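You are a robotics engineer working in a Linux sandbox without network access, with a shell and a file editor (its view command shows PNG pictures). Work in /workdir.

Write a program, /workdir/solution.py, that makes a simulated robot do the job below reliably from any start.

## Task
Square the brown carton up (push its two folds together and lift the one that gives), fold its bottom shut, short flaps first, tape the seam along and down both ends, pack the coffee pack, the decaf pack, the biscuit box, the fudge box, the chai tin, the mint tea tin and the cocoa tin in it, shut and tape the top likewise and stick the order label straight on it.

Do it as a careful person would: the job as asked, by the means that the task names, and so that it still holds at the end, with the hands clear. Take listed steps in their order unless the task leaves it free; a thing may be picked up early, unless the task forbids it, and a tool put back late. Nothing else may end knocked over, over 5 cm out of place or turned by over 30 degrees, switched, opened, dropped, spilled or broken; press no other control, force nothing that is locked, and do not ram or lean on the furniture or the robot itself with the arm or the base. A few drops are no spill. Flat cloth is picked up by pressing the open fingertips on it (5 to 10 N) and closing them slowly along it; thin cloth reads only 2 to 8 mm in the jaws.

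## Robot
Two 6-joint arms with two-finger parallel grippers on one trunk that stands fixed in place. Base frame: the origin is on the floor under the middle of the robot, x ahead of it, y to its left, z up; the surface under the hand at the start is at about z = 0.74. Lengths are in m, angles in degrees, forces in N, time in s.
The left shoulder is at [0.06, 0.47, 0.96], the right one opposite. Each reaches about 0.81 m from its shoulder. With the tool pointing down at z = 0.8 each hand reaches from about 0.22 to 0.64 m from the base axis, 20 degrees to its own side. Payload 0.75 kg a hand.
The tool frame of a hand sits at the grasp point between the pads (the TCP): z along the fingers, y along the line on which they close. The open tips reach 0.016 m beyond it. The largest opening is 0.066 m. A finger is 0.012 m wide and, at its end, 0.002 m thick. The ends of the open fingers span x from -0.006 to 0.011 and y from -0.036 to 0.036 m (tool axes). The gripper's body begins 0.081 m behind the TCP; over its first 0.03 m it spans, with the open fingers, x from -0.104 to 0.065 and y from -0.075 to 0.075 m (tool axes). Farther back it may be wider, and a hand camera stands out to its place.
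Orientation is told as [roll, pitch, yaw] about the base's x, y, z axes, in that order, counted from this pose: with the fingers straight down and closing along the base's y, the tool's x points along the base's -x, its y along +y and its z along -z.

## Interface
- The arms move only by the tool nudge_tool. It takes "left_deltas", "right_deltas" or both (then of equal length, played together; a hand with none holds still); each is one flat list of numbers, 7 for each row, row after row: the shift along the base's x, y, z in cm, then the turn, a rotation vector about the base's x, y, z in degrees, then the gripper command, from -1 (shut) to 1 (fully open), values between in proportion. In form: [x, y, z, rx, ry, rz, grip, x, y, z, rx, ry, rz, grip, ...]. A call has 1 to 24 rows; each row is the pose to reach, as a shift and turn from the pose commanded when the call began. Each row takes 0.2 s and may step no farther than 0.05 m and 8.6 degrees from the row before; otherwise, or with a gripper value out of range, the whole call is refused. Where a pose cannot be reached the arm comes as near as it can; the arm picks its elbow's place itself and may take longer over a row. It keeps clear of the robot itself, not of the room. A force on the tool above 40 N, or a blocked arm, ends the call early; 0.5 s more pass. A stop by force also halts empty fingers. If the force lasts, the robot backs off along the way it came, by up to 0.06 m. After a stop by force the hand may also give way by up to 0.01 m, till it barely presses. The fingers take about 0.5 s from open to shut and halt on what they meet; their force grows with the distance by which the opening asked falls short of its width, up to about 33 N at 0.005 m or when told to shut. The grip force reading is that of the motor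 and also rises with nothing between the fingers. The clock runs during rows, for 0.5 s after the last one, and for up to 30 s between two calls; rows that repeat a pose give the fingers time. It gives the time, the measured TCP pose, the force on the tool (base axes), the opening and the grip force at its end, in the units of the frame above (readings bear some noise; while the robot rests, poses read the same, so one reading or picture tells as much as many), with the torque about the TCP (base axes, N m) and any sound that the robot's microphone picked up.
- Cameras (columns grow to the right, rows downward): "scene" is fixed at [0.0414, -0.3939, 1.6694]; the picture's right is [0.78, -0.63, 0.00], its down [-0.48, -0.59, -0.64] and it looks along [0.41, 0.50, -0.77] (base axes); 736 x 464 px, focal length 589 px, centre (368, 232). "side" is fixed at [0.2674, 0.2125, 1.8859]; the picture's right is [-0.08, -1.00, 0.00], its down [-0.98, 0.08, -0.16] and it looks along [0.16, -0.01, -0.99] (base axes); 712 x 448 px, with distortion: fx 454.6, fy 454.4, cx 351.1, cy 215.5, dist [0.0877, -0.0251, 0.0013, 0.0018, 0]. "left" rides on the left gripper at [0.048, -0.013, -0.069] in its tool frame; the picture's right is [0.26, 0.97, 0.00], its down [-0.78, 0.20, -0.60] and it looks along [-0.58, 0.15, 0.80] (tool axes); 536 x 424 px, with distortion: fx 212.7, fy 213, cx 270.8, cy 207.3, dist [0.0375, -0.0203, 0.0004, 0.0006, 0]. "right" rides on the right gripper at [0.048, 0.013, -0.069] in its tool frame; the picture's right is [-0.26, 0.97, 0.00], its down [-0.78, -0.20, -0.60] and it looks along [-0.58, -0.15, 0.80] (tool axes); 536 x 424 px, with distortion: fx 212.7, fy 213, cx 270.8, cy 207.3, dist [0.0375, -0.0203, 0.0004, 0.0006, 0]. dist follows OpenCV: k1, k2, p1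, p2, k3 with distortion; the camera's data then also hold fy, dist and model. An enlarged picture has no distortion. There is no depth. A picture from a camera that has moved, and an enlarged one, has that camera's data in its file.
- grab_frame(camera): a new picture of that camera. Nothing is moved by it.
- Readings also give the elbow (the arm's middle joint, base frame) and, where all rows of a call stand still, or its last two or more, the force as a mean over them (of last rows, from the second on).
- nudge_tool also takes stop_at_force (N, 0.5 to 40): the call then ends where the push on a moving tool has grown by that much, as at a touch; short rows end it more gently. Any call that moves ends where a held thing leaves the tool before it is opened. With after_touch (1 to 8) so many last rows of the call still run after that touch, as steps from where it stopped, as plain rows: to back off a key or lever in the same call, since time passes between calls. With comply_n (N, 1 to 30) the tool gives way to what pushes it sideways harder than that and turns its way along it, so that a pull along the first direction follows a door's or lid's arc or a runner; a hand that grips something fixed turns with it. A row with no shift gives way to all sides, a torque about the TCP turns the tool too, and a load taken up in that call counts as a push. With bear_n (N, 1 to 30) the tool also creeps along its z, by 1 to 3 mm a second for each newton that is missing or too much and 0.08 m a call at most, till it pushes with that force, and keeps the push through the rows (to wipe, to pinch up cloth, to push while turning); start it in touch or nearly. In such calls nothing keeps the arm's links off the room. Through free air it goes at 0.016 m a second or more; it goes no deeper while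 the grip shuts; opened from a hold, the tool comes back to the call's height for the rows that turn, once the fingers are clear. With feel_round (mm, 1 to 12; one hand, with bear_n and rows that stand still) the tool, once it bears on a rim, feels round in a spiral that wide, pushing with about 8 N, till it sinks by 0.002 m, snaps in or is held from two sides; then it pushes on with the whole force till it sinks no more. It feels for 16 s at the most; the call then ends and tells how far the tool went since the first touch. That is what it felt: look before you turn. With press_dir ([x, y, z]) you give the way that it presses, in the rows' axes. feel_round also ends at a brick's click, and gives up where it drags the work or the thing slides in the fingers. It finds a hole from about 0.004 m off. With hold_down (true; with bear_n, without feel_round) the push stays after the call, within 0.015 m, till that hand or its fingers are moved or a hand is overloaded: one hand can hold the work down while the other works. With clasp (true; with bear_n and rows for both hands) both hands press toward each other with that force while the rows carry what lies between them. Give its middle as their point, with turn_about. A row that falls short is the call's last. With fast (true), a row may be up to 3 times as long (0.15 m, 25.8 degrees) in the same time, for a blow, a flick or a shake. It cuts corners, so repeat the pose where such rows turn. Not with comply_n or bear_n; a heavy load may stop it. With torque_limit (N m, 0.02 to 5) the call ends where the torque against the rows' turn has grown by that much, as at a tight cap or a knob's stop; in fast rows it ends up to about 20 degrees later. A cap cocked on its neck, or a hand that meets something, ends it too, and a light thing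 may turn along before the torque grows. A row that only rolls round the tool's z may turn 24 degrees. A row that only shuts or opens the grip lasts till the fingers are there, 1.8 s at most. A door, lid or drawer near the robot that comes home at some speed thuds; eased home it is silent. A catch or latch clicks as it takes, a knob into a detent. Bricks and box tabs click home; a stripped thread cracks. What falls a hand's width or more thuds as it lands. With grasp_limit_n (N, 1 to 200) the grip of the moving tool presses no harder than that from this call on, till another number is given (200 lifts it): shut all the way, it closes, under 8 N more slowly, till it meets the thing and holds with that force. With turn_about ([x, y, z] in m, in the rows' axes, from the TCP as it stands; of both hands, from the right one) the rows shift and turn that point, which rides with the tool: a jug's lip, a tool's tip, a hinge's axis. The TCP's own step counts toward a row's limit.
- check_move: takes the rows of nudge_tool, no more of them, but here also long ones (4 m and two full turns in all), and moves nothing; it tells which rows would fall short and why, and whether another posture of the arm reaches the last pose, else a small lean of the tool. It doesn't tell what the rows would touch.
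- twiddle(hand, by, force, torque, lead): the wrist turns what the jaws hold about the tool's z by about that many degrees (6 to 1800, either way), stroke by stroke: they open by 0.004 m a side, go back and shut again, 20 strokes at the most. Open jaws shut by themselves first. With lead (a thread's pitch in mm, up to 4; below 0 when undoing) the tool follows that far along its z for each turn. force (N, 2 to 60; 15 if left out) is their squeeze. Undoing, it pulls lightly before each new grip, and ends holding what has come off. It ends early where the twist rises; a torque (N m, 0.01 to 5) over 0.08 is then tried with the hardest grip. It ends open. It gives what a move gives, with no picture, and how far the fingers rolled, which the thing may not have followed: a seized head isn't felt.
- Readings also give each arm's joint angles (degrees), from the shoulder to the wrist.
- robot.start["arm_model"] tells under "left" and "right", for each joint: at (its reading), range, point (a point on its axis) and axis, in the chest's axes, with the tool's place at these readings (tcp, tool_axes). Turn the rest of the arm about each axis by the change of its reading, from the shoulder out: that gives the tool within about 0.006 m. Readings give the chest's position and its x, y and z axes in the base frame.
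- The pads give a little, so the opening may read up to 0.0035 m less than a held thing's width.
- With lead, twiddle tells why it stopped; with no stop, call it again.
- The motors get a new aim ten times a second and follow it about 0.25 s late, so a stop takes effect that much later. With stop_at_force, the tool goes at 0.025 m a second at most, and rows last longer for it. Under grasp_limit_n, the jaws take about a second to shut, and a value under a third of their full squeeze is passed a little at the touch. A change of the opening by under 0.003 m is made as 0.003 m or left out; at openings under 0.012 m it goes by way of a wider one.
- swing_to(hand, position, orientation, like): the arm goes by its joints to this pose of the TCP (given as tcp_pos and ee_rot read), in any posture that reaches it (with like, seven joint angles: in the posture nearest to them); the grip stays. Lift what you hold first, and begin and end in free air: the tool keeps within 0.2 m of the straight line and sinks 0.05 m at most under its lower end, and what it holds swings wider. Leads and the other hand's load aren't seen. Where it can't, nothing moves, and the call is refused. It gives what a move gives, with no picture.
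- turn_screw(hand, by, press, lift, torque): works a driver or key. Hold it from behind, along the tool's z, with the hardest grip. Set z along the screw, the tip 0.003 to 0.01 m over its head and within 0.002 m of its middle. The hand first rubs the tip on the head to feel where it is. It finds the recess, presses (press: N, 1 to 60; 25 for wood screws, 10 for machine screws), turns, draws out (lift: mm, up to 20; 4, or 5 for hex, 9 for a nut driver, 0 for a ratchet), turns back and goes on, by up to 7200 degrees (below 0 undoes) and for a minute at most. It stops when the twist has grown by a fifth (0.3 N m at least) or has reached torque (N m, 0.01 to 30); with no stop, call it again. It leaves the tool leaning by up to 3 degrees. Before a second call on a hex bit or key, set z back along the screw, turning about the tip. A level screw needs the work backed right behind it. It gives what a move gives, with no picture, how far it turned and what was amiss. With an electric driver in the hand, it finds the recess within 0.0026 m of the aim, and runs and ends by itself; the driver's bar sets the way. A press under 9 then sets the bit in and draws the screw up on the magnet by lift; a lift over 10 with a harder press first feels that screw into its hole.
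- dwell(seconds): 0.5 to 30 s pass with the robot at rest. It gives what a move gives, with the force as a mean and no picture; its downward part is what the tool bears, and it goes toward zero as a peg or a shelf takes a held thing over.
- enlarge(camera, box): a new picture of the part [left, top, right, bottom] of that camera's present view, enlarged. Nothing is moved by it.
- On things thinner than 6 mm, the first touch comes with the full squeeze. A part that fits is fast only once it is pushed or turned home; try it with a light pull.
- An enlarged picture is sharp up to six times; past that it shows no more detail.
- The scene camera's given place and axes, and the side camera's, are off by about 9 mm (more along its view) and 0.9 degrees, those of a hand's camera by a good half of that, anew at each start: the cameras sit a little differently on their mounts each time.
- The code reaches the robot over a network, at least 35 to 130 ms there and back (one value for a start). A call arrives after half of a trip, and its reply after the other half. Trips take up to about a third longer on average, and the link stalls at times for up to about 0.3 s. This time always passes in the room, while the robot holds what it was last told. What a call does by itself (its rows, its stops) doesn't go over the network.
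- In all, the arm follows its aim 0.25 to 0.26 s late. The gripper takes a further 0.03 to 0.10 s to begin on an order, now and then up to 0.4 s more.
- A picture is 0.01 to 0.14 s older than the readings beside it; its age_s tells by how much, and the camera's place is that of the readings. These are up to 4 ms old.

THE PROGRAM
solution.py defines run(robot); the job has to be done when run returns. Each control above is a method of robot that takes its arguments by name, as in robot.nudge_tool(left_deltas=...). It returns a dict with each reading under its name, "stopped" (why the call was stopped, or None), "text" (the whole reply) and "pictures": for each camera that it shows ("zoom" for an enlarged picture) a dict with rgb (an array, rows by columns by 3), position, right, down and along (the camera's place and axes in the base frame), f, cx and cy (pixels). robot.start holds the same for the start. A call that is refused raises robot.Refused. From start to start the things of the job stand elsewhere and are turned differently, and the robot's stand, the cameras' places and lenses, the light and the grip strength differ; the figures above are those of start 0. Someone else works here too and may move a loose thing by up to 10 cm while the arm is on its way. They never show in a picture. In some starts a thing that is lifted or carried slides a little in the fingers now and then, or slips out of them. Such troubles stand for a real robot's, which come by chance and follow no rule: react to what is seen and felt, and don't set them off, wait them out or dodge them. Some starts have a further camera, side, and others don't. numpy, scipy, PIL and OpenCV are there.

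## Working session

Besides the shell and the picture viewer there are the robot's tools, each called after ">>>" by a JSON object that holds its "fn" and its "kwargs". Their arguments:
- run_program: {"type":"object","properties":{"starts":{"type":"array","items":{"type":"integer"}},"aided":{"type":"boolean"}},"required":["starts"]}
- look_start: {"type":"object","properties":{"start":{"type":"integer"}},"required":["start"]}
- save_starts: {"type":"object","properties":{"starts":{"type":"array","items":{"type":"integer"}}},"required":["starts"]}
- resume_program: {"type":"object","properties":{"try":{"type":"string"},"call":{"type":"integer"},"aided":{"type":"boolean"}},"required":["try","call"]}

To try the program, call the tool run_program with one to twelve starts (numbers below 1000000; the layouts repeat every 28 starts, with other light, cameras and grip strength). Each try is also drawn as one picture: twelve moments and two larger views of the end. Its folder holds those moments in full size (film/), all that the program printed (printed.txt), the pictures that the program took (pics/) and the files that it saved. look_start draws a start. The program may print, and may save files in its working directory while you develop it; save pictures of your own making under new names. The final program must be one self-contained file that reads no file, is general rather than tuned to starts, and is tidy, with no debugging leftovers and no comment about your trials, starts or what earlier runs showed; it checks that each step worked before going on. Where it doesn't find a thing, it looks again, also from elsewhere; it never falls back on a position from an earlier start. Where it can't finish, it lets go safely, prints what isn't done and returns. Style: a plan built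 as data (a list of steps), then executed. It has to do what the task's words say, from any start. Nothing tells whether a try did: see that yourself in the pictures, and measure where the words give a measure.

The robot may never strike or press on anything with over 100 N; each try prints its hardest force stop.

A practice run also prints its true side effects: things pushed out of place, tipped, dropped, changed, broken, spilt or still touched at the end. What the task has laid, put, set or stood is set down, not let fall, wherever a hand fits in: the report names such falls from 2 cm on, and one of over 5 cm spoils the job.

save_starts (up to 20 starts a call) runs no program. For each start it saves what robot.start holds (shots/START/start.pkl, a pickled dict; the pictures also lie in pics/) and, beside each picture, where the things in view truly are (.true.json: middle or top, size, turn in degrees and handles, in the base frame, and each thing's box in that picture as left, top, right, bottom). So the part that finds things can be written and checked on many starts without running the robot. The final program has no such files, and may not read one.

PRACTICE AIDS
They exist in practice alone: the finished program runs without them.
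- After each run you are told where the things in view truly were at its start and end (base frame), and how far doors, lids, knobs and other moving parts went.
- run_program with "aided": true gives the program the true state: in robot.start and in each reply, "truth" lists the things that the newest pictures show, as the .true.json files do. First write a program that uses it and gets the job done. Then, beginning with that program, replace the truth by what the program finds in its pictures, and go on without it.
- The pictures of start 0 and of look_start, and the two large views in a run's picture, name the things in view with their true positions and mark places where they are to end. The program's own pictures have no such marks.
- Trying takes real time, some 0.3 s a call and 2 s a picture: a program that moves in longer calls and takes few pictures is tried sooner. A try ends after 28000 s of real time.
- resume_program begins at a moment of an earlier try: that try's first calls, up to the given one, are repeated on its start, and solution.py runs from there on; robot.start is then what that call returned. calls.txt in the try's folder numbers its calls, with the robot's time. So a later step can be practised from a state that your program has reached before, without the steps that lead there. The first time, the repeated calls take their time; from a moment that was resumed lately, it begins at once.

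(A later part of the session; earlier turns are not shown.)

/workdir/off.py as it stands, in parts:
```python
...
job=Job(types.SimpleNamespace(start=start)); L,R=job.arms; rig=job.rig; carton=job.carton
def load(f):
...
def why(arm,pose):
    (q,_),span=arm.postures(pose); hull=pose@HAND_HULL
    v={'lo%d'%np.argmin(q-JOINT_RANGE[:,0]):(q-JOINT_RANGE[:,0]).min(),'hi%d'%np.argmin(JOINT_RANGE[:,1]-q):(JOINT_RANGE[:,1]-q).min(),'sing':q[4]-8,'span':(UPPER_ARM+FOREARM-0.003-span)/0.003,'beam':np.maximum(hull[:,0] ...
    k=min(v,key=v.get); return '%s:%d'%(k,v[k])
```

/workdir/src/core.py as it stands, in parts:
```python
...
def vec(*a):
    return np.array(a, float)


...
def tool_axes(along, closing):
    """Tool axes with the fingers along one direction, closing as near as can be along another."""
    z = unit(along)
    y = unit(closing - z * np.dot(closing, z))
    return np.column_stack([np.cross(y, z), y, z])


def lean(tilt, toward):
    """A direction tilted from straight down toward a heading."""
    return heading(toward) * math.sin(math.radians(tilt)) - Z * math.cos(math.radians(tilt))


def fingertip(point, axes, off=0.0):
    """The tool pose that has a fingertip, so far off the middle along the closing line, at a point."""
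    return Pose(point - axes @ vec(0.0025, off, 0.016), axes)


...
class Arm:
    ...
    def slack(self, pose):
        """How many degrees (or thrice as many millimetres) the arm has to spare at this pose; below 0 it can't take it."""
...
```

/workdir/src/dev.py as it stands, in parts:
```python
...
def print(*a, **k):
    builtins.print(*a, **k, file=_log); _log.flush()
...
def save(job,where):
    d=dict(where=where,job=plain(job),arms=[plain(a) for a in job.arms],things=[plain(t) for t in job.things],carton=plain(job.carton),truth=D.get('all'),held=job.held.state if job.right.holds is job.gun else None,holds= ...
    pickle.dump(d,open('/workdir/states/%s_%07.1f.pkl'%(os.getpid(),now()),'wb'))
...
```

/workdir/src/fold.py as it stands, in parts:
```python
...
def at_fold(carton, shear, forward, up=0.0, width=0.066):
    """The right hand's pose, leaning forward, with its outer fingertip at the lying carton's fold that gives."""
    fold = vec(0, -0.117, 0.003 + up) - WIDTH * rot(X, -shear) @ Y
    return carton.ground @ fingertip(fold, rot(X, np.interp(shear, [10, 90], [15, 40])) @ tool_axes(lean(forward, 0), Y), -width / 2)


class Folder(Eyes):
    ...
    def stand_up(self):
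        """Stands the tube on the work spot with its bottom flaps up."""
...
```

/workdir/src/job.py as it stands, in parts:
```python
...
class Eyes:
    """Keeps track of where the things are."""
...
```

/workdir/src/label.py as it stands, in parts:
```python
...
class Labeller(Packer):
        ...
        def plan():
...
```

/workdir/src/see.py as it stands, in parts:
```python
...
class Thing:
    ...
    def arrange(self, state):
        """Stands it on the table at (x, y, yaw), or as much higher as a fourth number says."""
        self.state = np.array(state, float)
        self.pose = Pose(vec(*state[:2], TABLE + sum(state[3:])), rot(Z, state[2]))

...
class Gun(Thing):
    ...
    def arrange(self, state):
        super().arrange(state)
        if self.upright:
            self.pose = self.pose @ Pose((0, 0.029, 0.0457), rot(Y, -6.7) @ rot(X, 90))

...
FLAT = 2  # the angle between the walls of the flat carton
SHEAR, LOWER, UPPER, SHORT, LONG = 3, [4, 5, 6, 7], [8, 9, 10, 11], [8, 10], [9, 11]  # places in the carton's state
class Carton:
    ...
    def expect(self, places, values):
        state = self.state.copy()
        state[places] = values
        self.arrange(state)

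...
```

View /workdir/runs/202_start26/film.png

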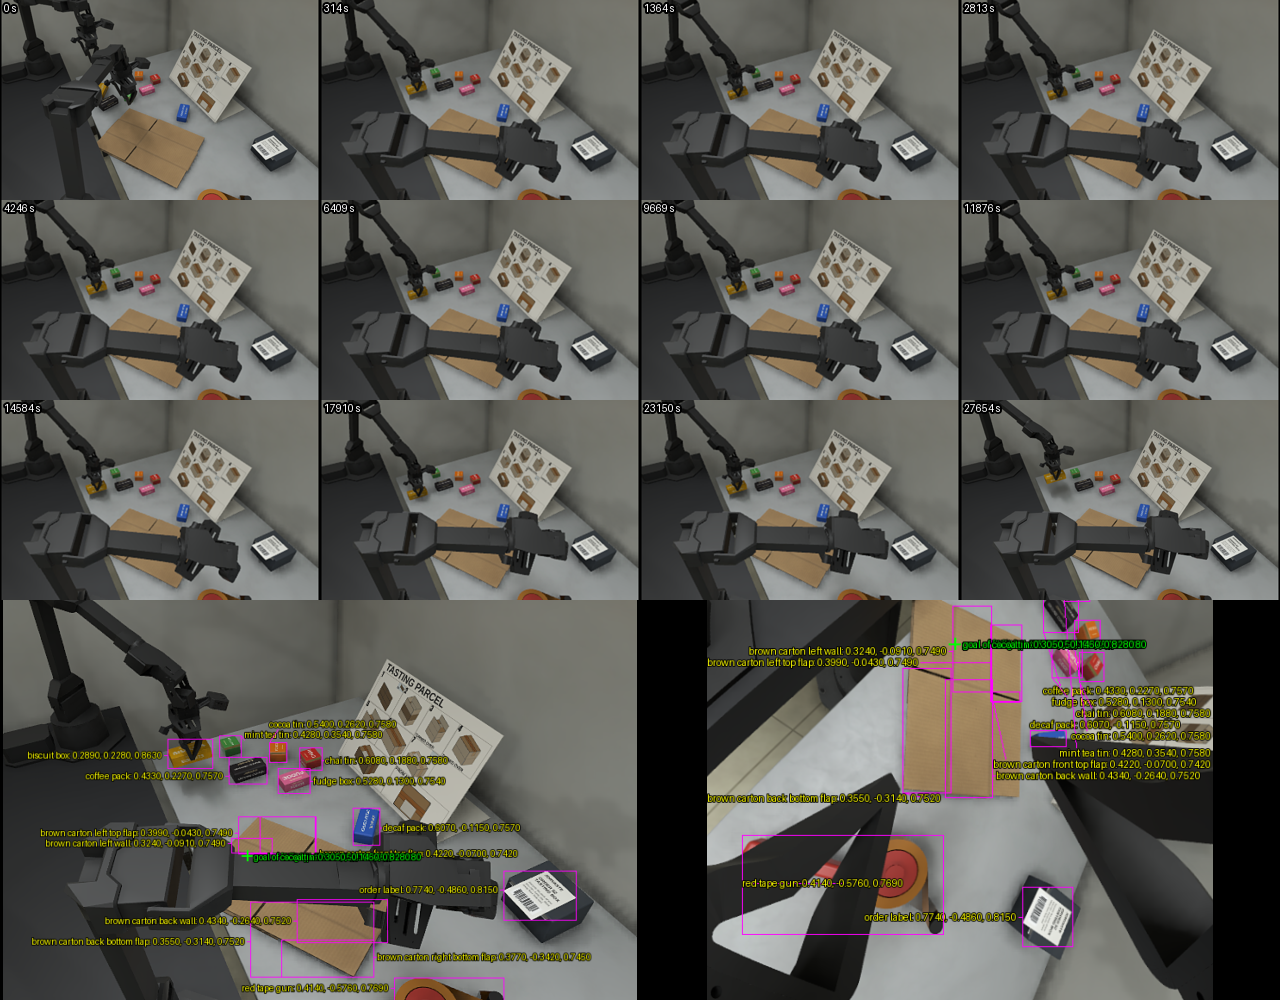

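View /workdir/runs/202_start24/film.png

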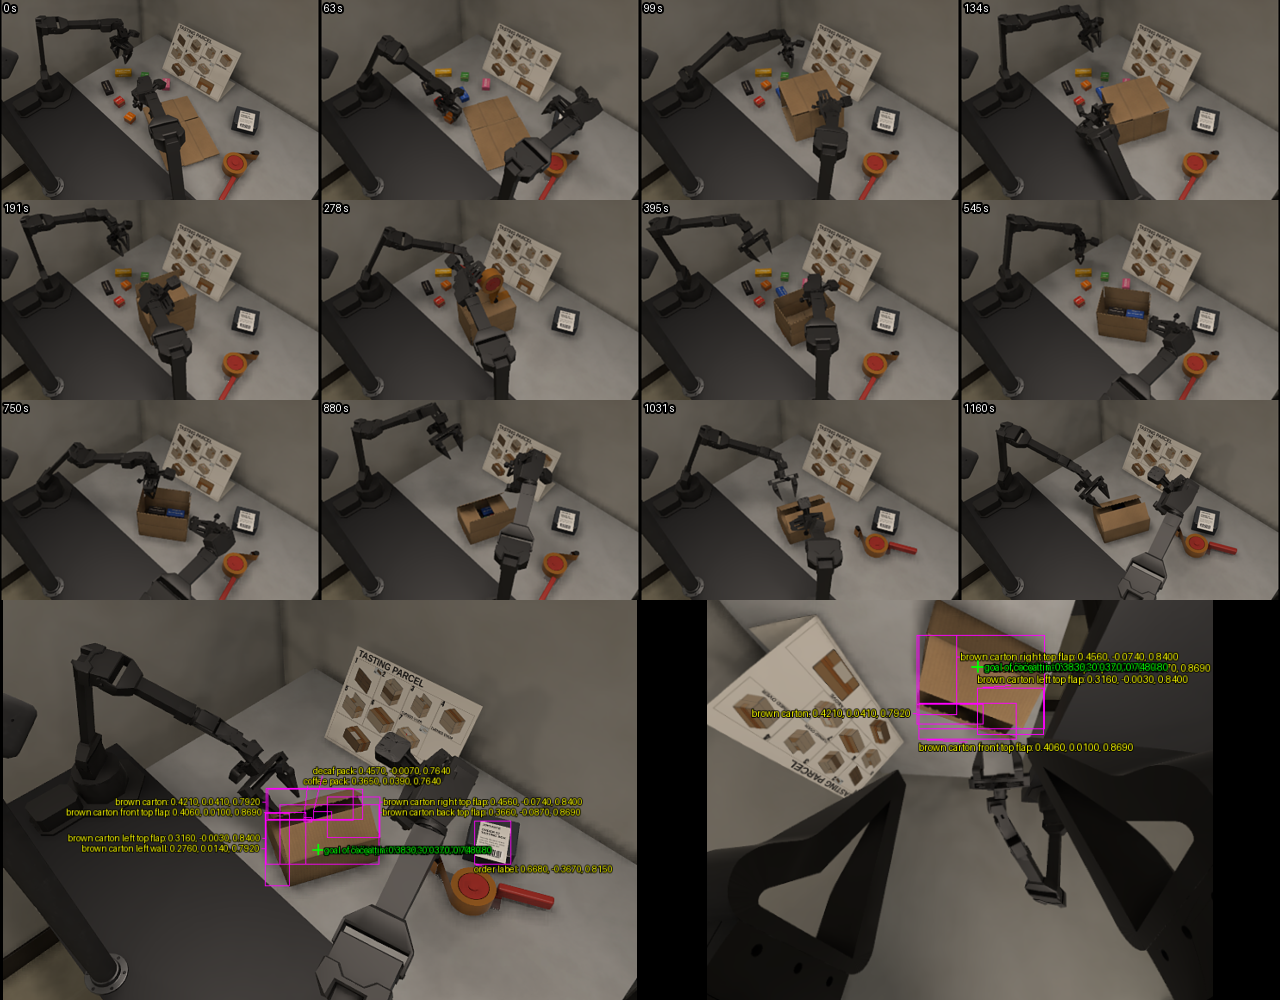

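```bash
cd /workdir && awk '$2>900 && $2<1075' runs/202_start24/calls.txt | awk '{printf "%s:%s%s ",$1,$2,($4=="grab_frame"?"g":"")}'; echo; ls runs/202_start24/pics | grep png | tail -75 | tr '\n' ' '; ls runs/202_start24/film; du -sh runs/202_start26; df -h /workdir | tail -1; cat src/dev.py
```

```text
593:901.6 594:906.2 595:906.3g 596:909.4 597:909.4g 598:914.2 599:918.6 600:919.4 601:919.4g 602:920.5 603:920.6g 604:921.6 605:922.6 606:924.2 607:926.2 608:927.6 609:929.0 610:931.6 611:933.0 612:934.5 613:937.2 614:937.2g 615:940.8 616:940.8g 617:940.9g 618:943.5 619:943.5g 620:943.6g 621:946.6 622:946.7g 623:946.8g 624:949.3 625:949.4g 626:949.5g 627:953.7 628:957.3 629:958.1 630:958.9 631:959.0g 632:959.0g 633:960.5 634:961.3 635:964.4 636:967.6 637:971.4 638:973.4 639:978.1 640:978.1g 641:981.2 642:981.3g 643:986.0 644:990.2 645:991.0 646:991.0g 647:992.1 648:992.1g 649:993.2 650:994.1 651:995.7 652:997.1 653:997.2g 654:1002.4 655:1003.8 656:1005.1 657:1007.7 658:1009.1 659:1010.5 660:1012.1 661:1012.2g 662:1015.2 663:1015.3g 664:1015.4g 665:1017.9 666:1018.0g 667:1018.0g 668:1020.9 669:1021.0g 670:1021.1g 671:1023.6 672:1023.7g 673:1023.8g 674:1027.5 675:1028.2 676:1029.0 677:1029.1g 678:1029.2g 679:1030.7 680:1031.4 681:1034.4 682:1037.7 683:1041.4 684:1043.3 685:1048.0 686:1048.0g 687:1051.5 688:1051.6g 689:1053.2 690:1054.8 691:1056.2 692:1057.6 693:1059.8 694:1059.9g 695:1063.5 696:1063.6g 697:1063.7g 698:1067.2 699:1067.3g 700:1067.4g 701:1071.9 702:1072.0g 703:1072.1g 
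600_left.png 601_right.png 603_left.png 604_right.png 607_right.png 614_left.png 615_right.png 617_left.png 618_right.png 621_right.png 629_left.png 630_right.png 632_left.png 633_right.png 636_left.png 637_right.png 644_right.png 646_right.png 650_right.png 652_right.png 664_right.png 666_left.png 667_right.png 669_left.png 670_right.png 672_left.png 673_right.png 675_left.png 676_right.png 681_left.png 682_right.png 691_right.png 693_right.png 697_right.png 699_right.png 704_right.png 712_right.png 714_left.png 715_right.png 717_left.png 718_right.png 720_left.png 721_right.png 723_left.png 724_right.png 728_left.png 729_right.png 738_right.png 740_right.png 746_right.png 748_left.png 749_right.png 751_left.png 752_right.png 754_left.png 755_right.png 757_left.png 758_right.png 762_left.png 763_right.png 772_right.png 774_right.png 780_right.png 782_left.png 783_right.png 785_left.png 786_right.png 788_left.png 789_right.png 791_left.png 792_right.png 796_left.png 797_right.png 806_right.png 808_right.png 00_0s.png
01_63s.png
02_99s.png
03_134s.png
04_191s.png
05_278s.png
06_395s.png
07_545s.png
08_750s.png
09_880s.png
10_1031s.png
11_1160s.png
1000M	runs/202_start26
/dev/vda        252G   15G   67G  18% /
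# ================================================================ DEV
import time, pickle, builtins, os, glob, traceback
from PIL import Image
np.set_printoptions(precision=4, suppress=True, linewidth=200)
_log = open('log.txt', 'w')
def print(*a, **k):
    builtins.print(*a, **k, file=_log); _log.flush()
def ints(v): return '(' + ','.join(str(int(round(float(x)))) for x in v) + ')'
class Quit(BaseException): pass
D = dict(truth={}, n=0, job=None, verbose=False)
def now(): return D['job'].rig.reply.get('time', -1)
def st(tag='', who='lr'):
    s = '   %s t=%.1f' % (tag, now())
    for a in D['job'].arms:
        if a.name[0] in who: s += ' | %s p%s e%s r%.1f F%s o%.1f' % (a.name[0], ints(1000*a.pose.p), ints(1000*(a.pose.p - a.aim.p)), a.pose.gap(a.aim)[1], ints(a.force), 1000*a.opening)
    print(s)
class Spy:
    def __init__(self, robot): self.robot, self.start, self.Refused = robot, robot.start, robot.Refused
    def __getattr__(self, k): return getattr(self.robot, k)
    def grab_frame(self, camera):
        r = self.robot.grab_frame(camera=camera); D['truth'] = {t['name']: t for t in r.get('truth') or []}; D.setdefault('all', {}).update(D['truth']); D['shot'] = r
        return r
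def snap(cam='scene', name=None, at=None, size=0.45):
    robot = D['job'].rig.robot; r = robot.grab_frame(cam); p = r['pictures'][cam]
    if at is not None:
        v = View(p); c = v.project(at)[0]; h = size / 2 * v.K[0, 0] / norm(v.pose.p - at); H, W = v.rgb.shape[:2]
        p = robot.enlarge(camera=cam, box=[int(b) for b in (max(0, c[0] - h * 1.5), max(0, c[1] - h), min(W, c[0] + h * 1.5), min(H, c[1] + h))])['pictures']['zoom']
    Image.fromarray(p['rgb']).save('%s.png' % (name or 's%04d' % now()))
def true_box(T=None):
    from scipy.optimize import least_squares
    T={k.replace('brown carton ',''):t for k,t in (T or D['truth']).items() if 'pivot' in t}
    if len(T)<2: return None
    phi=[t['now'] if k!='back wall' else 180-t['now'] for k,t in T.items() if 'wall' in k]
    def model(phi):
        c,s=math.cos(math.radians(phi)),math.sin(math.radians(phi)); u=vec(-c,s,0); n=vec(s,c,0); m={}
        for e,sg in (('bottom',-1),('top',1)):
            m['front %s flap'%e]=(-0.085*u+vec(0,-0.00175,0.051*sg),-sg*X); m['back %s flap'%e]=(0.085*u+vec(0,0.00175,0.051*sg),sg*X)
            m['right %s flap'%e]=(-0.12*X-0.00175*n+0.047*sg*Z,sg*u); m['left %s flap'%e]=(0.12*X+0.00175*n+0.047*sg*Z,-sg*u)
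        m['right wall']=(-0.12*X-0.085*u,-Z); m['back wall']=(-0.12*X+0.085*u,-Z); m['left wall']=(0.12*X+0.085*u,-Z)
        return m
    def res(x):
        P=Pose(x[:3],from_turn(x[3:6])); m=model(x[6])
        return np.concatenate([np.r_[P@m[k][0]-t['pivot'],0.05*(P.R@m[k][1]-t['axis'])] for k,t in T.items()]+[[(x[6]-p)*0.01 for p in phi],[(x[6]-90)*1e-5]])
    best=None
    for r in ([70,70,70],[0,0,0],[170,0,0],[0,170,0],[0,0,170],[120,120,0]):
        b=least_squares(res,np.r_[0.45,0,0.85,r,90]); best=b if best is None or b.cost<best.cost else best
        if best.cost<1e-5: break
    x=best.x
    return Pose(x[:3],from_turn(x[3:6])),x[6],{k.replace(' bottom flap','B').replace(' top flap','T'):round(t['now']) for k,t in T.items() if 'flap' in k}
def box_line(T=None):
    c=D['job'].carton; b=true_box(T); s='est %s y%.0f sh%.0f U%s'%(ints(1000*c.pose.p),c.state[2],c.state[3],ints(c.state[8:]))
    if b:
        B,phi,fl=b; hd=lambda P: math.degrees(math.atan2(P.R[1,0],P.R[0,0]))
        s+=' | err%s %.1f up%s phi%.0f '%(ints(1000*(c.pose.p-B.p)),wrap(hd(c.pose)-hd(B),180),ints(10*B.R[:,2]),phi)+' '.join(sorted('%s%s=%d'%(k[0],k[-1],v) for k,v in fl.items() if abs(v)>2))
    return s
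def thing_line(t):
    tr=next((v for k,v in D.get('all',{}).items() if k.endswith(t.name)),None)
    if t.pose is None: return t.name[:4]+' none'
    return '%s%s'%(t.name[:4],ints([*(1000*(t.state[:2]-tr['centre'][:2])),wrap(t.state[2]-tr['yaw'],t.period)])+('T%d'%tr['tilt'] if tr.get('tilt',0)>3 else '') if tr else '?')
def keep(views, tag):
    D['n'] += 1
    job=D['job']
    pickle.dump(dict(views=[dict(jpg=cv2.imencode('.png',v.rgb)[1],pose=(v.pose.p,v.pose.R),K=v.K,dist=v.dist,arm=v.arm.name,grey=v.arm.grey,clear=np.packbits(v.clear),tool=(v.arm.pose.p,v.arm.pose.R)) for v in views],
        carton=(job.carton.state,job.carton.lying),things={t.name:t.state for t in job.things},truth=D.get('all'),fresh=D['truth']),open('v%04d_%s.pkl'%(now(),tag),'wb'))
def wrapm(cls, name, after=None, before=None):
    if not hasattr(cls,name): return
    f=getattr(cls,name)
    def g(self,*a,**k):
        if before: before(self,*a,**k)
        r=f(self,*a,**k)
        if after: after(self,r,*a,**k)
        return r
    g.__name__=name; setattr(cls,name,g)
_refine,_match=refine,match
def refine(views,thing,*a,**k):
    r=_refine(views,thing,*a,**k); D['q']=r; D['views']=views; return r
def match(views,thing,*a,**k):
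    before=thing.state; r=_match(views,thing,*a,**k); D['m']=r; D['views']=views; D['moved']=thing.state-before; return r
_look=Rig.look
def _look2(self,arm):
    v=_look(self,arm); D.setdefault('recent',[]).append(D['truth']); return v
Rig.look=_look2
def merged(n):
    T={}
    for t in D['recent'][-n:]: T.update(t)
    return T
wrapm(Eyes,'watch',lambda j,r,*a:(print('   watch t=%.0f m%.2f q%.2f n%d'%(now(),D['m'],D['q'],len(r)),box_line(merged(len(a) or 2))),keep(r,'watch')))
def _conf(j,r,t,views):
    if t is j.carton:
        if not r or D['verbose']: print('   confirm',r,'m%.2f'%D['m'],ints(D['moved'][:3]*vec(1000,1000,1)),box_line(merged(len(views))))
    else: print('   confirm',r,'q%.2f'%D['q'],thing_line(t))
    keep(views,'confirm')
wrapm(Eyes,'confirm',_conf)
wrapm(Eyes,'pick_out',lambda j,r,t,v,a:(print('   pick_out',r,'q%.2f'%D.get('q',0),thing_line(t)),len(v)<5 and keep(v,'pick')))
wrapm(Eyes,'survey',lambda j,r:print('   ',*[thing_line(t) for t in j.things],box_line(D['all'])))
def gun_line(job):
    t=D['truth'].get('red tape gun'); h=job.held; h.arrange(h.state); P=h.pose@Pose((0,0,0.029))
    return 'gun %s %s '%(ints(1000*h.state[:3]),np.round(h.state[3:],1))+(t and 'err %s yaw %.1f tilt %.1f'%(ints(1000*job.carton.top.R.T@(P.p-t['centre'])),wrap(math.degrees(math.atan2(P.R[1,0],P.R[0,0]))-t['yaw']),math.degrees(math.acos(P.R[2,2]))-t['tilt']) or '')
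wrapm(Taper,'tape',lambda j,r,*a:D.update(taping=0),lambda j,*a:D.update(taping=1))
def _cg(j,r):
    q=_refine(D['views'],j.held,(0.01,0.001,0.005,1.5,8,2)); print('   check t=%.0f q%.2f'%(now(),q),gun_line(j)); keep(D['views'],'gun')
wrapm(Taper,'check_gun',_cg)
def roller_line(j):
    R,T=j.right,j.carton.top; P=T.inv()@R.pose@R.in_hand
    return 'roller %s tilt %.1f skew %.1f pitch %.0f F%s load %.1f o%.1f left %s'%(ints(1000*(P@j.gun.contact)),math.degrees(P.R[2,2]),math.degrees(P.R[0,2]),math.degrees(math.asin(-P.R[2,0])),ints(T.R.T@R.felt()),norm(R.load),1000*R.opening,ints(1000*(j.left.pose.p-j.left.aim.p)))
_take = Rig.take
def _take2(self, reply):
    extra = [l for l in reply['text'].split('\n') if not l.startswith(('time:', 'left_', 'right_', 'chest')) and 'joints allow' not in l and 'stops so far' not in l and l!='heard: rip']
    if extra: print('  >> t=%.1f' % reply.get('time', -1), ' / '.join(extra)[:170])
    _take(self, reply)
    if D['verbose']>1: st()
    if D.get('taping') and (D['verbose'] or 'snap' in reply['text']): print('     t=%.1f'%now(),roller_line(D['job']),'rip' if 'rip' in reply['text'] else '')
Rig.take = _take2
def flat(v):
    return ('Pose',v.p,v.R) if isinstance(v,Pose) else v
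def unflat(v):
    return Pose(v[1],v[2]) if isinstance(v,tuple) and len(v)==3 and isinstance(v[0],str) and v[0]=='Pose' else v
def plain(o): return {k:flat(v) for k,v in vars(o).items() if isinstance(v,(Pose,np.ndarray,int,float,bool,str,type(None),np.floating,np.bool_))}
def save(job,where):
    d=dict(where=where,job=plain(job),arms=[plain(a) for a in job.arms],things=[plain(t) for t in job.things],carton=plain(job.carton),truth=D.get('all'),held=job.held.state if job.right.holds is job.gun else None,holds=[a.holds and a.holds.name for a in job.arms])
    pickle.dump(d,open('/workdir/states/%s_%07.1f.pkl'%(os.getpid(),now()),'wb'))
def restore(job):
    t=job.rig.robot.start['time']; best=None
    if t<1: return (0,0)
    for f in sorted(glob.glob('/workdir/states/*.pkl'),key=os.path.getmtime):
        dt=t-float(f.split('_')[-1][:-4])
        if -25<dt<25:
            d=pickle.load(open(f,'rb')); e=sum(np.abs(s['joints']-a.joints).sum() for s,a in zip(d['arms'],job.arms))+0.02*abs(dt)
            if best is None or e<=best[0]+0.01: best=(e,d)
    print('resume',best and (round(best[0],2),best[1]['where']))
    d=best[1]; D['all']=d['truth'] or {}
    for o,s in zip([job,job.carton,*job.arms,*job.things],[d['job'],d['carton'],*d['arms'],*d['things']]): vars(o).update({k:unflat(v) for k,v in s.items() if o not in job.things or k in ('state','pose','on_table')})
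    job.carton.arrange(job.carton.state)
    for a in job.arms: a.read(job.rig.reply)
    for a,n in zip(job.arms,d.get('holds',[None,None])): a.carry(n and next(t for t in job.things if t.name==n),a.in_hand)
    if job.gun_home is None: job.gun_home=job.gun.state
    if d.get('held') is not None: job.held=HeldGun(job.gun,job.right); job.held.arrange(d['held'])
    return d['where']
def good_line(job,t):
    tr=D['truth'].get(t.name); T=job.carton.top; b=true_box(); T=T.shifted(b[0].p-job.carton.pose.p) if b else T
    return tr and 'at%s yaw %d tilt %d'%(ints(1000*(T.inv()@vec(*tr['centre']))),wrap(tr['yaw']-job.carton.state[2],t.period),tr['tilt'])
_search=search
def search(*a):
    D['search']=r=_search(*a); D['views']=a[0]; return r
wrapm(Packer,'sees_inside',lambda j,r,t:(print('   inside',r,'fit %.2f'%D['search'][1],good_line(j,t)),keep(D['views'],'packed')))
wrapm(Packer,'nudge',lambda j,r,t:print('   turned t=%.0f'%now(),ints(t.state*vec(1000,1000,1))),lambda j,t:print('   turn',t.name,ints(t.state*vec(1000,1000,1))))
wrapm(Packer,'lift',lambda j,a,t,c:print('   lifted %s t=%.0f %s g%s z%s o%.1f'%(t.name,now(),a.name,ints(1000*a.in_hand.inv().p),ints(100*a.in_hand.inv().R[:,2]),1000*a.opening)))
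wrapm(Packer,'spare_place',lambda j,r,a,b:print('   spare place',a.holds.name,ints(a.holds.state*vec(1000,1000,1))))
wrapm(Eyes,'set_down',lambda j,r,a,*b,**k:st('set down',a.name[0]))
_share=taped_share
def taped_share(views,*a):
    r=_share(views,*a); print('   taped share %.2f'%r); keep(views,'tape'); return r
def label_line(job):
    tr=D['truth'].get('order label'); return tr and 'label at%s yaw %.1f tilt %d'%(ints(1000*(job.carton.top.inv()@vec(*tr['centre']))),wrap(tr['yaw']+90-job.carton.state[2],180),tr['tilt'])
wrapm(Labeller,'is_labelled',lambda j,r:print('   labelled',r,label_line(j),box_line()))
wrapm(Labeller,'has_label',lambda j,r:print('   has label',r,'q%.2f'%D['q']))
_play=Rig.play
def _play2(self,rows,touching=(),**o):
    n=D.get('trace')
    if not n or not touching or not D.get('trace_on',lambda:True)(): return _play(self,rows,touching,**o)
    for k in range(0,len(next(iter(rows.values()))),n):
        _play(self,{a:r[k:k+n] for a,r in rows.items()},touching,**o); self.robot.grab_frame('scene'); b=true_box()
        s='   t=%.1f'%now()
        for a in touching: s+=' %s tip%s e%s F%s'%(a.name[0],ints(1000*(a.pose@vec(0.0025,0,0.016))),ints(1000*(a.pose.p-a.aim.p)),ints(a.felt()))
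        print(s,b and 'box%s x%s phi%.0f %s'%(ints(1000*b[0].p),ints(100*b[0].R[:,0]),b[1],' '.join('%s%s=%d'%(k[0],k[-1],v) for k,v in b[2].items() if abs(v)>2)))
        if D.get('snaps'): snap('scene',None,D['job'].carton.pose.p,0.4)
Rig.play=_play2
def _push_line(self,r,*a,**k):
    if D.get('tips') and D['step']==D['tips']: print('     t=%.1f'%now(),*['%s%s F%s'%(a.name[0],ints(1000*(a.pose@vec(0.0025,-0.033*(a.opening>0.03),0.016))),ints(a.felt())) for a in self.arms],'%.1f'%(1000*norm(self.left.pose@vec(0.0025,0,0.016)-self.right.pose@vec(0.0025,-0.033,0.016))))
wrapm(Rig,'follow',_push_line)
wrapm(Job,'recover',lambda j,r:(D.update(recovered=True),print('   recovered t=%.0f'%now())))
def run(robot):
    job=D['job']=Job(Spy(robot)); first=restore(job); t0=time.time(); first=globals().get('FIRST') or first
    def failed(e):
        st('FAILED'); snap('scene',None,job.carton.pose.p if job.carton.pose else vec(0.4,0,0.8),0.6); job.carton.pose and print('   ',box_line())
        if 'views' in D: keep(D['views'],'fail')
        D['fails']=D.get('fails',0)+1
        if D['fails']>MOST_FAILS: print('quit:',e); raise Quit()
    def logged(i,j,step,check=False):
        def f(job,*a):
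            if D.get('skip',0)>j and not check: return
            D['skip']=0; D['step']=(i,j)
            if STOP and (i,j)>=STOP: save(job,(i,j)); print('STEP %d.%d stop t=%.1f'%(i,j,now())); snap('scene','end',job.carton.pose.p); raise Quit()
            save(job,(i,j))
            if not check: print('STEP %d.%d %s %s t=%.1f'%(i,j,step.__name__,a[0] if a else '',now()))
            try: r=step(job,*a)
            except Failed as e: failed(e); raise
            except Exception: print(traceback.format_exc()); raise
            if check and not r:
                print('STEP %d.%d check false t=%.1f'%(i,j,now()))
                if not D.get('recovered'): failed('check')
            D['recovered']=False
            return r
        return f
    try:
        D['skip']=first[1]
        if 'experiment' in globals(): return experiment(job)
        for i,(name,steps,check) in enumerate(PLAN):
            own=lambda j,s,c=False:(logged(i,j,getattr(Job,s[0].__name__),c),*s[1:])
            if i>=first[0] and not do_stage(job,name,[own(j,s) for j,s in enumerate(steps)],own(len(steps),check,True)): print('NOT DONE',name); job.let_go(); break
        else:
            print('ALL DONE t=%.0f real %.0f'%(now(),time.time()-t0)); save(job,(len(PLAN),0)); snap('scene','end',job.carton.pose.p)
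    except Quit: pass
    except Exception: print(traceback.format_exc())
_play5=Rig.play
def _play6(self,rows,touching=(),**o):
    name=D.get('good'); job=D['job']; a=next(iter(rows))
    if not name or len(rows)>1 or not any(norm((r[0].p-job.carton.pose.p)[:2])<0.12 and r[0].p[2]<0.95 for r in rows[a]): return _play5(self,rows,touching,**o)
    for k in range(0,len(rows[a]),2):
        _play5(self,{a:rows[a][k:k+2]},touching or [a],**o); self.robot.grab_frame(a.name); T=job.carton.top.inv()
        print('   t=%.1f tcp%s e%s o%.0f F%s'%(now(),ints(1000*(T@a.pose.p)),ints(1000*T.R@(a.pose.p-a.aim.p)),1000*a.opening,ints(T.R@a.felt())),good_line(job,job.goods[name]))
Rig.play=_play6
```

```bash
cd /workdir && cat off.py | head -80; ls *.py *.sh; ls shots | tr '\n' ' '
```

```text
import sys,pickle,json,glob,os,types,time
exec(''.join(open(f'/workdir/src/{n}.py').read()+'\n' for n in 'core see calib rig job fold tape pack label plan'.split() if os.path.exists(f'/workdir/src/{n}.py')))
from PIL import Image
np.set_printoptions(precision=4, suppress=True, linewidth=200)
def ints(v): return '(' + ','.join(str(int(round(float(x)))) for x in v) + ')'
start=pickle.load(open('/workdir/shots/0/start.pkl','rb'))
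job=Job(types.SimpleNamespace(start=start)); L,R=job.arms; rig=job.rig; carton=job.carton
def load(f):
    d=pickle.load(open(f,'rb')); V=[]
    for s in d['views']:
        v=View.__new__(View); v.rgb=cv2.imdecode(s['jpg'],1); v.pose=Pose(*s['pose']); v.K,v.dist=s['K'],s['dist']; v.size=np.array(v.rgb.shape[1::-1]); v.masks={}
        v.clear=np.unpackbits(s['clear'])[:v.size.prod()].reshape(v.size[::-1])>0; v.balance(s['grey']); v.arm=L if s['arm']=='left' else R; v.hand=Pose(*s['tool']); V.append(v)
    carton.lying=d['carton'][1]
    if d['carton'][0] is not None: carton.arrange(d['carton'][0])
    for t in job.things:
        if d['things'][t.name] is not None and len(d['things'][t.name])==3: t.arrange(d['things'][t.name])
    return V,d
def draw(v,*things,gain=1.3):
    im=np.clip(v.rgb*float(gain),0,255).astype(np.uint8)
    for t in things:
        for p in t.pieces:
            for _,E in p.parts:
                for a,b,*_ in E:
                    P=p.pose@np.linspace(a,b,6)
                    if ((v.pose.inv()@P)[:,2]>0.01).all(): cv2.polylines(im,[np.int32((v.project(P)-0.5)*16)],False,(0,255,255),1,cv2.LINE_AA,4)
    return im
def sheet(ims,cols=3,scale=1.0):
    ims=list(ims); ims+=[ims[0]*0]*(-len(ims)%cols)
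    Image.fromarray(cv2.resize(np.vstack([np.hstack(ims[i:i+cols]) for i in range(0,len(ims),cols)]),None,fx=scale,fy=scale,interpolation=cv2.INTER_AREA)).save('/workdir/v/a.png')
def why(arm,pose):
    (q,_),span=arm.postures(pose); hull=pose@HAND_HULL
    v={'lo%d'%np.argmin(q-JOINT_RANGE[:,0]):(q-JOINT_RANGE[:,0]).min(),'hi%d'%np.argmin(JOINT_RANGE[:,1]-q):(JOINT_RANGE[:,1]-q).min(),'sing':q[4]-8,'span':(UPPER_ARM+FOREARM-0.003-span)/0.003,'beam':np.maximum(hull[:,0]-BEAM_FRONT,hull[:,2]-BEAM_TOP).min()/0.003}
    k=min(v,key=v.get); return '%s:%d'%(k,v[k])
brief.sh
build.sh
calib1.py
dry.py
ed.py
extra.py
lg.sh
logs.sh
mont.py
off.py
peek.py
show.sh
solution.py
t1.py
t10.py
t11.py
t12.py
t13.py
t14.py
t15.py
t16.py
t17.py
t18.py
t19.py
t2.py
t20.py
t21.py
t22.py
t23.py
t24.py
t25.py
t26.py
t27.py
t28.py
t3.py
t30.py
t31.py
t4.py
t5.py
t6.py
t7.py
t8.py
t9.py
tools.py
u1.py
u10.py
u11.py
u12.py
u13.py
u14.py
u15.py
u16.py
u17.py
u18.py
u2.py
u3.py
u4.py
u5.py
u6.py
u7.py
u8.py
u9.py
uv.py
0 1 10 11 12 13 2 3 4 5 6 7 8 9 
```

```bash
cd /workdir && cat mont.py | head -30; cat dry.py | head -60; cat > /tmp/m.py <<'E'
from PIL import Image, ImageDraw
import sys
d=sys.argv[1]; fs=sys.argv[2:]
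W=4; ims=[Image.open(f'{d}/{f}.png').convert('RGB').resize((402,318)) for f in fs]
S=Image.new('RGB',(402*W,318*((len(ims)+W-1)//W)))
for i,(im,f) in enumerate(zip(ims,fs)):
    ImageDraw.Draw(im).text((4,4),f,fill=(255,255,0)); S.paste(im,(402*(i%W),318*(i//W)))
S.save('/workdir/v/a.png')
E
python3 /tmp/m.py runs/202_start24/pics 650_right 652_right 664_right 666_left 691_right 693_right 697_right 699_right 704_right 712_right 714_left 738_right
```

```text
import sys
from PIL import Image, ImageDraw
def mont(files,out,cols=2,scale=1.0,gain=1.0,labels=True):
    import numpy as np, os
    ims=[Image.open(f).convert('RGB') for f in files]
    if gain!=1.0: ims=[Image.fromarray((255*(np.asarray(i)/255.)**(1/gain)).astype('uint8')) for i in ims]
    if scale!=1: ims=[i.resize((int(i.width*scale),int(i.height*scale)),Image.LANCZOS) for i in ims]
    w=max(i.width for i in ims);h=max(i.height for i in ims)
    rows=(len(ims)+cols-1)//cols
    W=Image.new('RGB',(cols*w,rows*h))
    for k,(i,f) in enumerate(zip(ims,files)):
        if labels: ImageDraw.Draw(i).text((3,3),os.path.basename(f),fill=(255,255,0))
        W.paste(i,((k%cols)*w,(k//cols)*h))
    W.save(out)
if __name__=='__main__':
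    a=sys.argv
    mont(a[5:],a[1],int(a[2]),float(a[3]),float(a[4]))
from off import *
REC=[]
def play(self,rows,touching=(),**o):
    for a,own in rows.items():
        for pose,g,f in own: REC.append((a,pose,f,a in touching))
        a.aim,a.grip,a.load=own[-1]; a.pose=a.aim; a.joints=a.postures(a.pose)[0][0]; a.opening=0.033*(1+a.grip)+0.002
Rig.play=play
def travel(self,paths,grip=None,**k):
    for a,p in paths.items(): play(self,{a:[(x,a.grip if grip is None else grip,np.zeros(3)) for x in p]})
Rig.travel=travel; Rig.wait=lambda s,t:None
Eyes.watch=lambda s,*a:None
def approach(s,t,plan):
    p,c=plan(); s.rig.travel(p,grip=1); return c
Eyes.approach=approach; Taper.check_gun=lambda s:None
Arm.felt=lambda s:-s.load
class Sounds(list):
    def __contains__(s,x): return True
    def __getitem__(s,i): return 'snap' if len([r for r in REC[-40:] if r[0] is R and abs(norm(r[2])-4)<0.5])>8 else 'rip'
rig.sounds=Sounds()
def amplify(a,pose):
    q=a.postures(pose)[0][0]; tool=a.chain(q)[2]; moved=[a.chain(q+s)[2] for s in np.degrees(1e-4)*np.eye(6)]
    J=np.hstack([np.array([m.p-tool.p for m in moved])/1e-4,np.radians([turn_of(m.R@tool.R.T) for m in moved])/1e-4])
    G=np.linalg.inv(J)[:3]*(JOINT_DRAG*JOINT_STIFFNESS)
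    return max(norm(G@np.array(s)) for s in product((1,-1),repeat=6))
def report(f,every=3):
    REC.clear()
    try: f()
    except Failed as e: return 'FAILED %s'%e
    out=''
    for a in (L,R):
        P=[r for r in REC if r[0] is a][::every]
        if P:
            w=min(P,key=lambda r:a.slack(r[1])); T=[r for r in P if r[3]]
            out+=' %s %s F%.0f'%(a.name[0],why(a,w[1]),max([amplify(a,r[1])+norm(r[2]) for r in T] or [0]))
    return out
carton.lying=False
```

View /workdir/v/a.png

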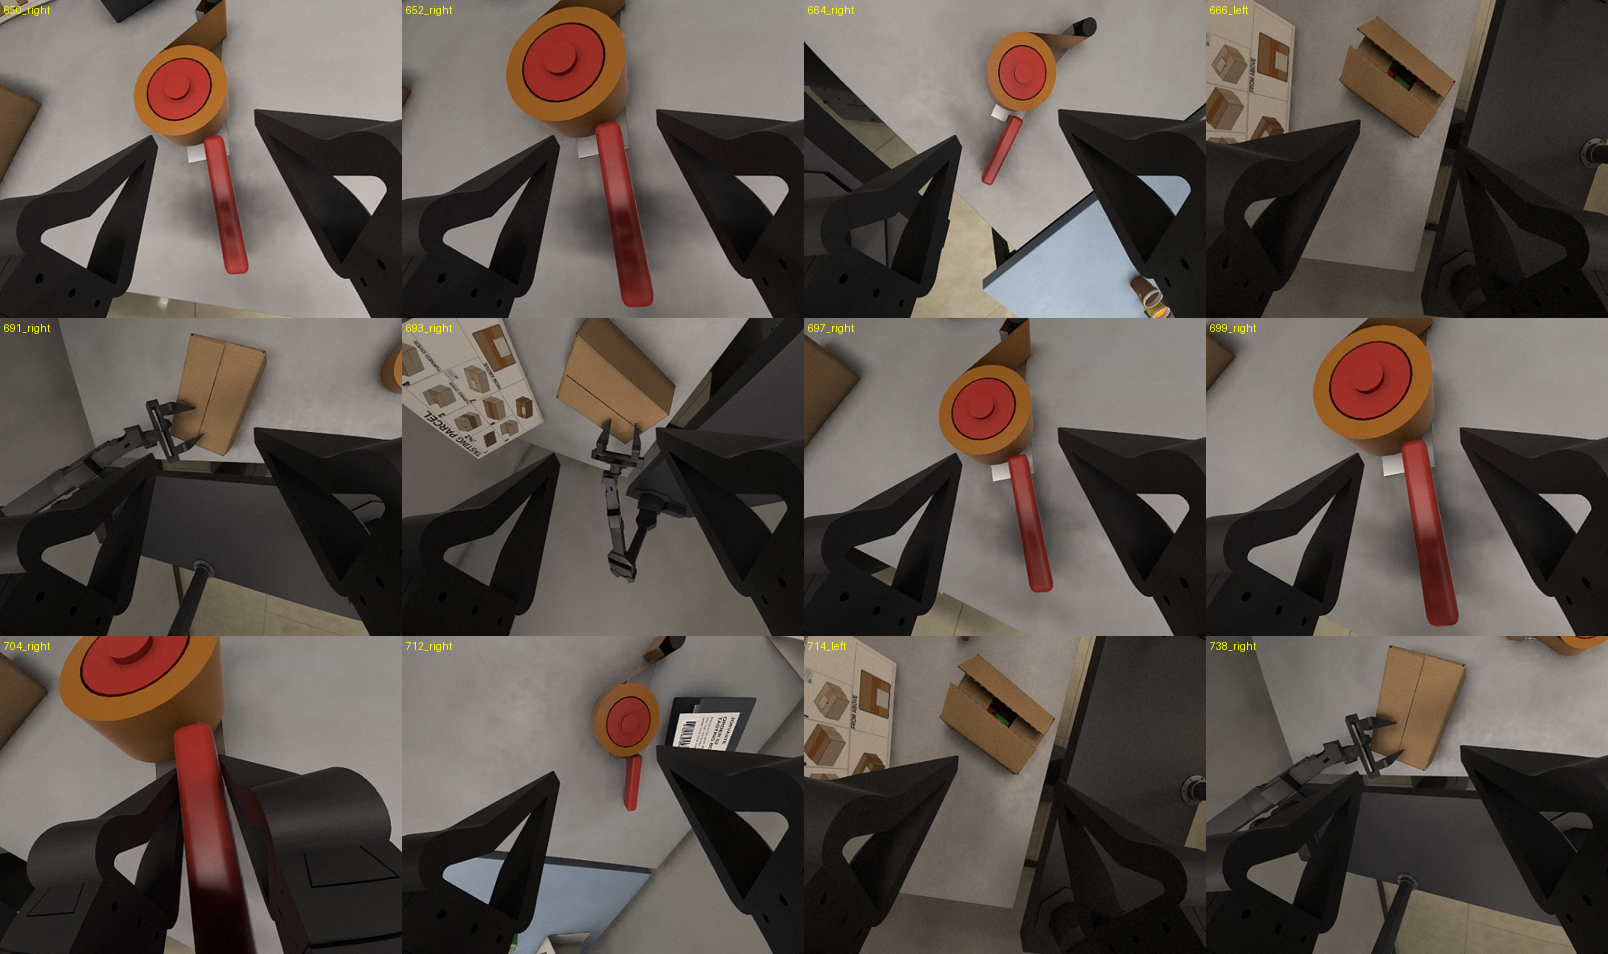

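```bash
cd /workdir && rm -rf runs/202_start26/pics && cp -r src old/src_0620 && cat py; cat ed.py; cat > /tmp/a.py <<'E'
from off import *
def fence(shear, x):
    up = np.interp(shear, [62, 100], [0, 0.065])
    axes = tool_axes(lean(np.interp(shear, [30, 62, 100], [18, 24, 58]), -90), Y)
    return carton.ground @ fingertip(vec(x, 0.124 - up / math.tan(math.radians(shear)), 0.004 + up), axes, -0.004)
class Stop(Exception): pass
def approach(s,t,plan):
    r=plan(); raise Stop(r)
Eyes.approach=approach
def test(x,y,yaw):
    carton.lying=True; carton.arrange(np.r_[x,y,yaw,FLAT,np.zeros(8)])
    f=max(min(L.slack(fence(FLAT,d)),L.slack(fence(100,d))) for d in (0,-0.015,0.015,-0.03,0.03))
    g=max(min(R.slack(at_fold(carton,s,fw)) for s in (FLAT,60,133)) for fw in (0,8,15,22,30,38))
    carton.expect(SHEAR,88)
    try: job.stand_up()
    except Stop as s: u=s.args[0][1][0].name[0]
    except Failed: u='-'
    return '%3d%3d %s'%(min(f,99),min(g,99),u)
carton.arrange(np.r_[0.343,-0.121,33,FLAT,np.zeros(8)])
print([why(L,fence(s,d)) for s in (FLAT,100) for d in (0,0.03)])
t=time.time(); print(test(0.343,-0.121,33),time.time()-t)
for y in (-0.12,-0.04,0.04):
  print('y',y)
  for x in (0.32,0.35,0.38,0.41,0.45,0.49):
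    print(x,' | '.join(test(x,y,yaw) for yaw in (-40,-30,-20,-10,0,10,20,30,40)))
E
./py /tmp/a.py
```

```text
#!/bin/bash
cd /workdir; PYTHONPATH=/workdir:$PYTHONPATH python3 "$@"
def _p(f): return '/workdir/src/'+f+('' if f.endswith('.py') else '.py')
def sub(f,a,b):
    s=open(_p(f)).read(); assert s.count(a)==1,(f,a,s.count(a)); open(_p(f),'w').write(s.replace(a,b))
def cut(f,a,b,new):
    """replace from marker a up to marker b (None: the end)"""
    s=open(_p(f)).read(); i=s.index(a); j=s.index(b,i) if b else len(s); open(_p(f),'w').write(s[:i]+new+s[j:])
['beam:5', 'beam:13', 'beam:-2', 'beam:2']
  2 35 r 0.13620400428771973
y -0.12
0.32  10 -8 l |  19 -8 r |  24 -4 r |  26 10 r |  27 19 r |  23 27 r |  10 34 - |  -1 36 - |  -9 33 r
0.35   4 -8 l |  15 -8 l |  21  3 r |  25 15 r |  27 22 r |  26 30 r |  19 38 - |   2 36 r |  -2 32 r
0.38  -6 -8 l |  10  0 l |  17  9 r |  22 17 r |  25 25 r |  26 34 r |  22 35 - |   3 32 r |   6 30 r
0.41 -12 -2 r |   4  4 r |  12 12 r |  18 20 r |  22 29 r |  24 37 r |  21 35 r |   6 31 r |  11 27 r
0.45 -19  2 r | -12  8 r |   4 16 r |  12 24 r |  17 33 r |  20 33 r |  20 31 r |  17 27 r |  13 23 r
0.49 -31  8 r | -14 12 r |  -9 20 r |   4 29 r |  11 33 r |  15 32 r |  17 27 r |  14 24 r |  14 16 r
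y -0.04
0.32  19 -8 l |  27 -8 r |  31 -4 r |  30  9 r |  23 17 r |  17 26 r |  10 34 r |  -2 33 - |  -9 32 r
0.35  14 -8 l |  23 -8 l |  30  3 r |  30 12 r |  27 21 r |  20 29 r |  15 37 r |   2 33 r |  -2 29 r
0.38   8 -8 l |  19  0 l |  26  7 r |  30 15 r |  29 24 r |  24 33 r |  18 33 r |   9 30 r |   6 27 r
0.41   0 -1 r |  14  4 r |  23 11 r |  27 19 r |  29 27 r |  27 34 r |  21 33 r |  16 28 r |   8 25 r
0.45 -12  6 r |   6 11 r |  17 15 r |  23 23 r |  26 30 r |  27 30 r |  26 29 r |  21 25 r |  10 21 r
0.49 -20 12 r | -12 12 r |  10 19 r |  17 24 r |  22 25 r |  25 24 r |  26 25 r |  23 22 r |   4 14 r
y 0.04
0.32  24 -8 l |  31 -8 r |  32 -4 r |  27 10 r |  19 18 r |  12 27 r |   6 30 r |  -1 33 r |  -9 28 r
0.35  19 -8 l |  27 -8 l |  32  3 r |  30 13 r |  23 21 r |  16 29 r |   9 28 r |   4 27 r |  -2 27 r
0.38  15 -8 l |  23  0 l |  31  9 l |  32 16 r |  26 25 r |  19 23 r |  13 26 r |   7 28 r |   0 22 r
0.41   8 -1 r |  19  8 r |  27 12 r |  32 20 r |  30 21 r |  23 24 r |  16 25 r |  11 25 r |   2 21 r
0.45  -4 10 r |  12 12 r |  22 17 r |  29 16 r |  30 19 r |  28 20 r |  21 19 r |  15 21 r |  10 17 r
0.49 -12 13 r |   2 14 r |  15 16 r |  24 13 r |  29 15 r |  29 14 r |  26 15 r |  20 18 r |  16  9 r
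```

>>> {"fn": "save_starts", "kwargs": {"starts": [14,15,16,17,18,19,20,21,22,23,24,25,26,27]}}

```text
shots/14: start.pkl, pics/000_scene.true.json, pics/000_right.true.json, pics/000_left.true.json, pics/000_side.true.json
shots/15: start.pkl, pics/000_scene.true.json, pics/000_right.true.json, pics/000_left.true.json, pics/000_side.true.json
shots/16: start.pkl, pics/000_scene.true.json, pics/000_right.true.json, pics/000_left.true.json, pics/000_side.true.json
shots/17: start.pkl, pics/000_scene.true.json, pics/000_right.true.json, pics/000_left.true.json, pics/000_side.true.json
shots/18: start.pkl, pics/000_scene.true.json, pics/000_right.true.json, pics/000_left.true.json, pics/000_side.true.json
shots/19: start.pkl, pics/000_scene.true.json, pics/000_right.true.json, pics/000_left.true.json, pics/000_side.true.json
shots/20: start.pkl, pics/000_scene.true.json, pics/000_right.true.json, pics/000_left.true.json, pics/000_side.true.json
shots/21: start.pkl, pics/000_scene.true.json, pics/000_right.true.json, pics/000_left.true.json, pics/000_side.true.json
shots/22: start.pkl, pics/000_scene.true.json, pics/000_right.true.json, pics/000_left.true.json, pics/000_side.true.json
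shots/23: start.pkl, pics/000_scene.true.json, pics/000_right.true.json, pics/000_left.true.json, pics/000_side.true.json
shots/24: start.pkl, pics/000_scene.true.json, pics/000_right.true.json, pics/000_left.true.json, pics/000_side.true.json
shots/25: start.pkl, pics/000_scene.true.json, pics/000_right.true.json, pics/000_left.true.json, pics/000_side.true.json
shots/26: start.pkl, pics/000_scene.true.json, pics/000_right.true.json, pics/000_left.true.json, pics/000_side.true.json
shots/27: start.pkl, pics/000_scene.true.json, pics/000_right.true.json, pics/000_left.true.json, pics/000_side.true.json
```

```bash
cd /workdir && ls shots/3 shots/3/pics; python3 -c "
import json
d=json.load(open('shots/3/pics/000_scene.true.json'))
for t in (d if isinstance(d,list) else d.get('things',d)): print({k:v for k,v in t.items() if k in('name','centre','yaw','top','middle')})"
```

```text
shots/3:
pics
start.pkl

shots/3/pics:
000_left.json
000_left.png
000_left.true.json
000_right.json
000_right.png
000_right.true.json
000_scene.json
000_scene.png
000_scene.true.json
000_side.json
000_side.png
000_side.true.json
{'name': 'brown carton', 'centre': [0.382, -0.042, 0.742], 'yaw': -93.0}
{'name': 'coffee pack', 'centre': [0.33, 0.193, 0.757], 'yaw': 96.0}
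{'name': 'brown carton inside', 'top': [0.338, -0.04, 0.828], 'yaw': -93.0}
{'name': 'decaf pack', 'centre': [0.42, 0.185, 0.757], 'yaw': 114.0}
{'name': 'biscuit box', 'centre': [0.516, 0.173, 0.755], 'yaw': -90.0}
{'name': 'fudge box', 'centre': [0.572, 0.002, 0.754], 'yaw': -92.0}
{'name': 'chai tin', 'centre': [0.589, 0.359, 0.758], 'yaw': 19.0}
{'name': 'mint tea tin', 'centre': [0.331, 0.407, 0.758], 'yaw': -38.0}
{'name': 'cocoa tin', 'centre': [0.508, 0.296, 0.758], 'yaw': 43.0}
{'name': 'order label', 'centre': [0.7, -0.373, 0.815], 'yaw': -84.0}
{'name': 'brown carton left wall', 'centre': [0.384, -0.007, 0.749]}
{'name': 'brown carton front bottom flap', 'centre': [0.288, -0.038, 0.742]}
{'name': 'brown carton left bottom flap', 'centre': [0.294, -0.003, 0.749]}
{'name': 'brown carton back wall', 'centre': [0.374, -0.212, 0.752]}
{'name': 'brown carton back bottom flap', 'centre': [0.28, -0.208, 0.752]}
{'name': 'brown carton left top flap', 'centre': [0.474, -0.012, 0.749]}
```

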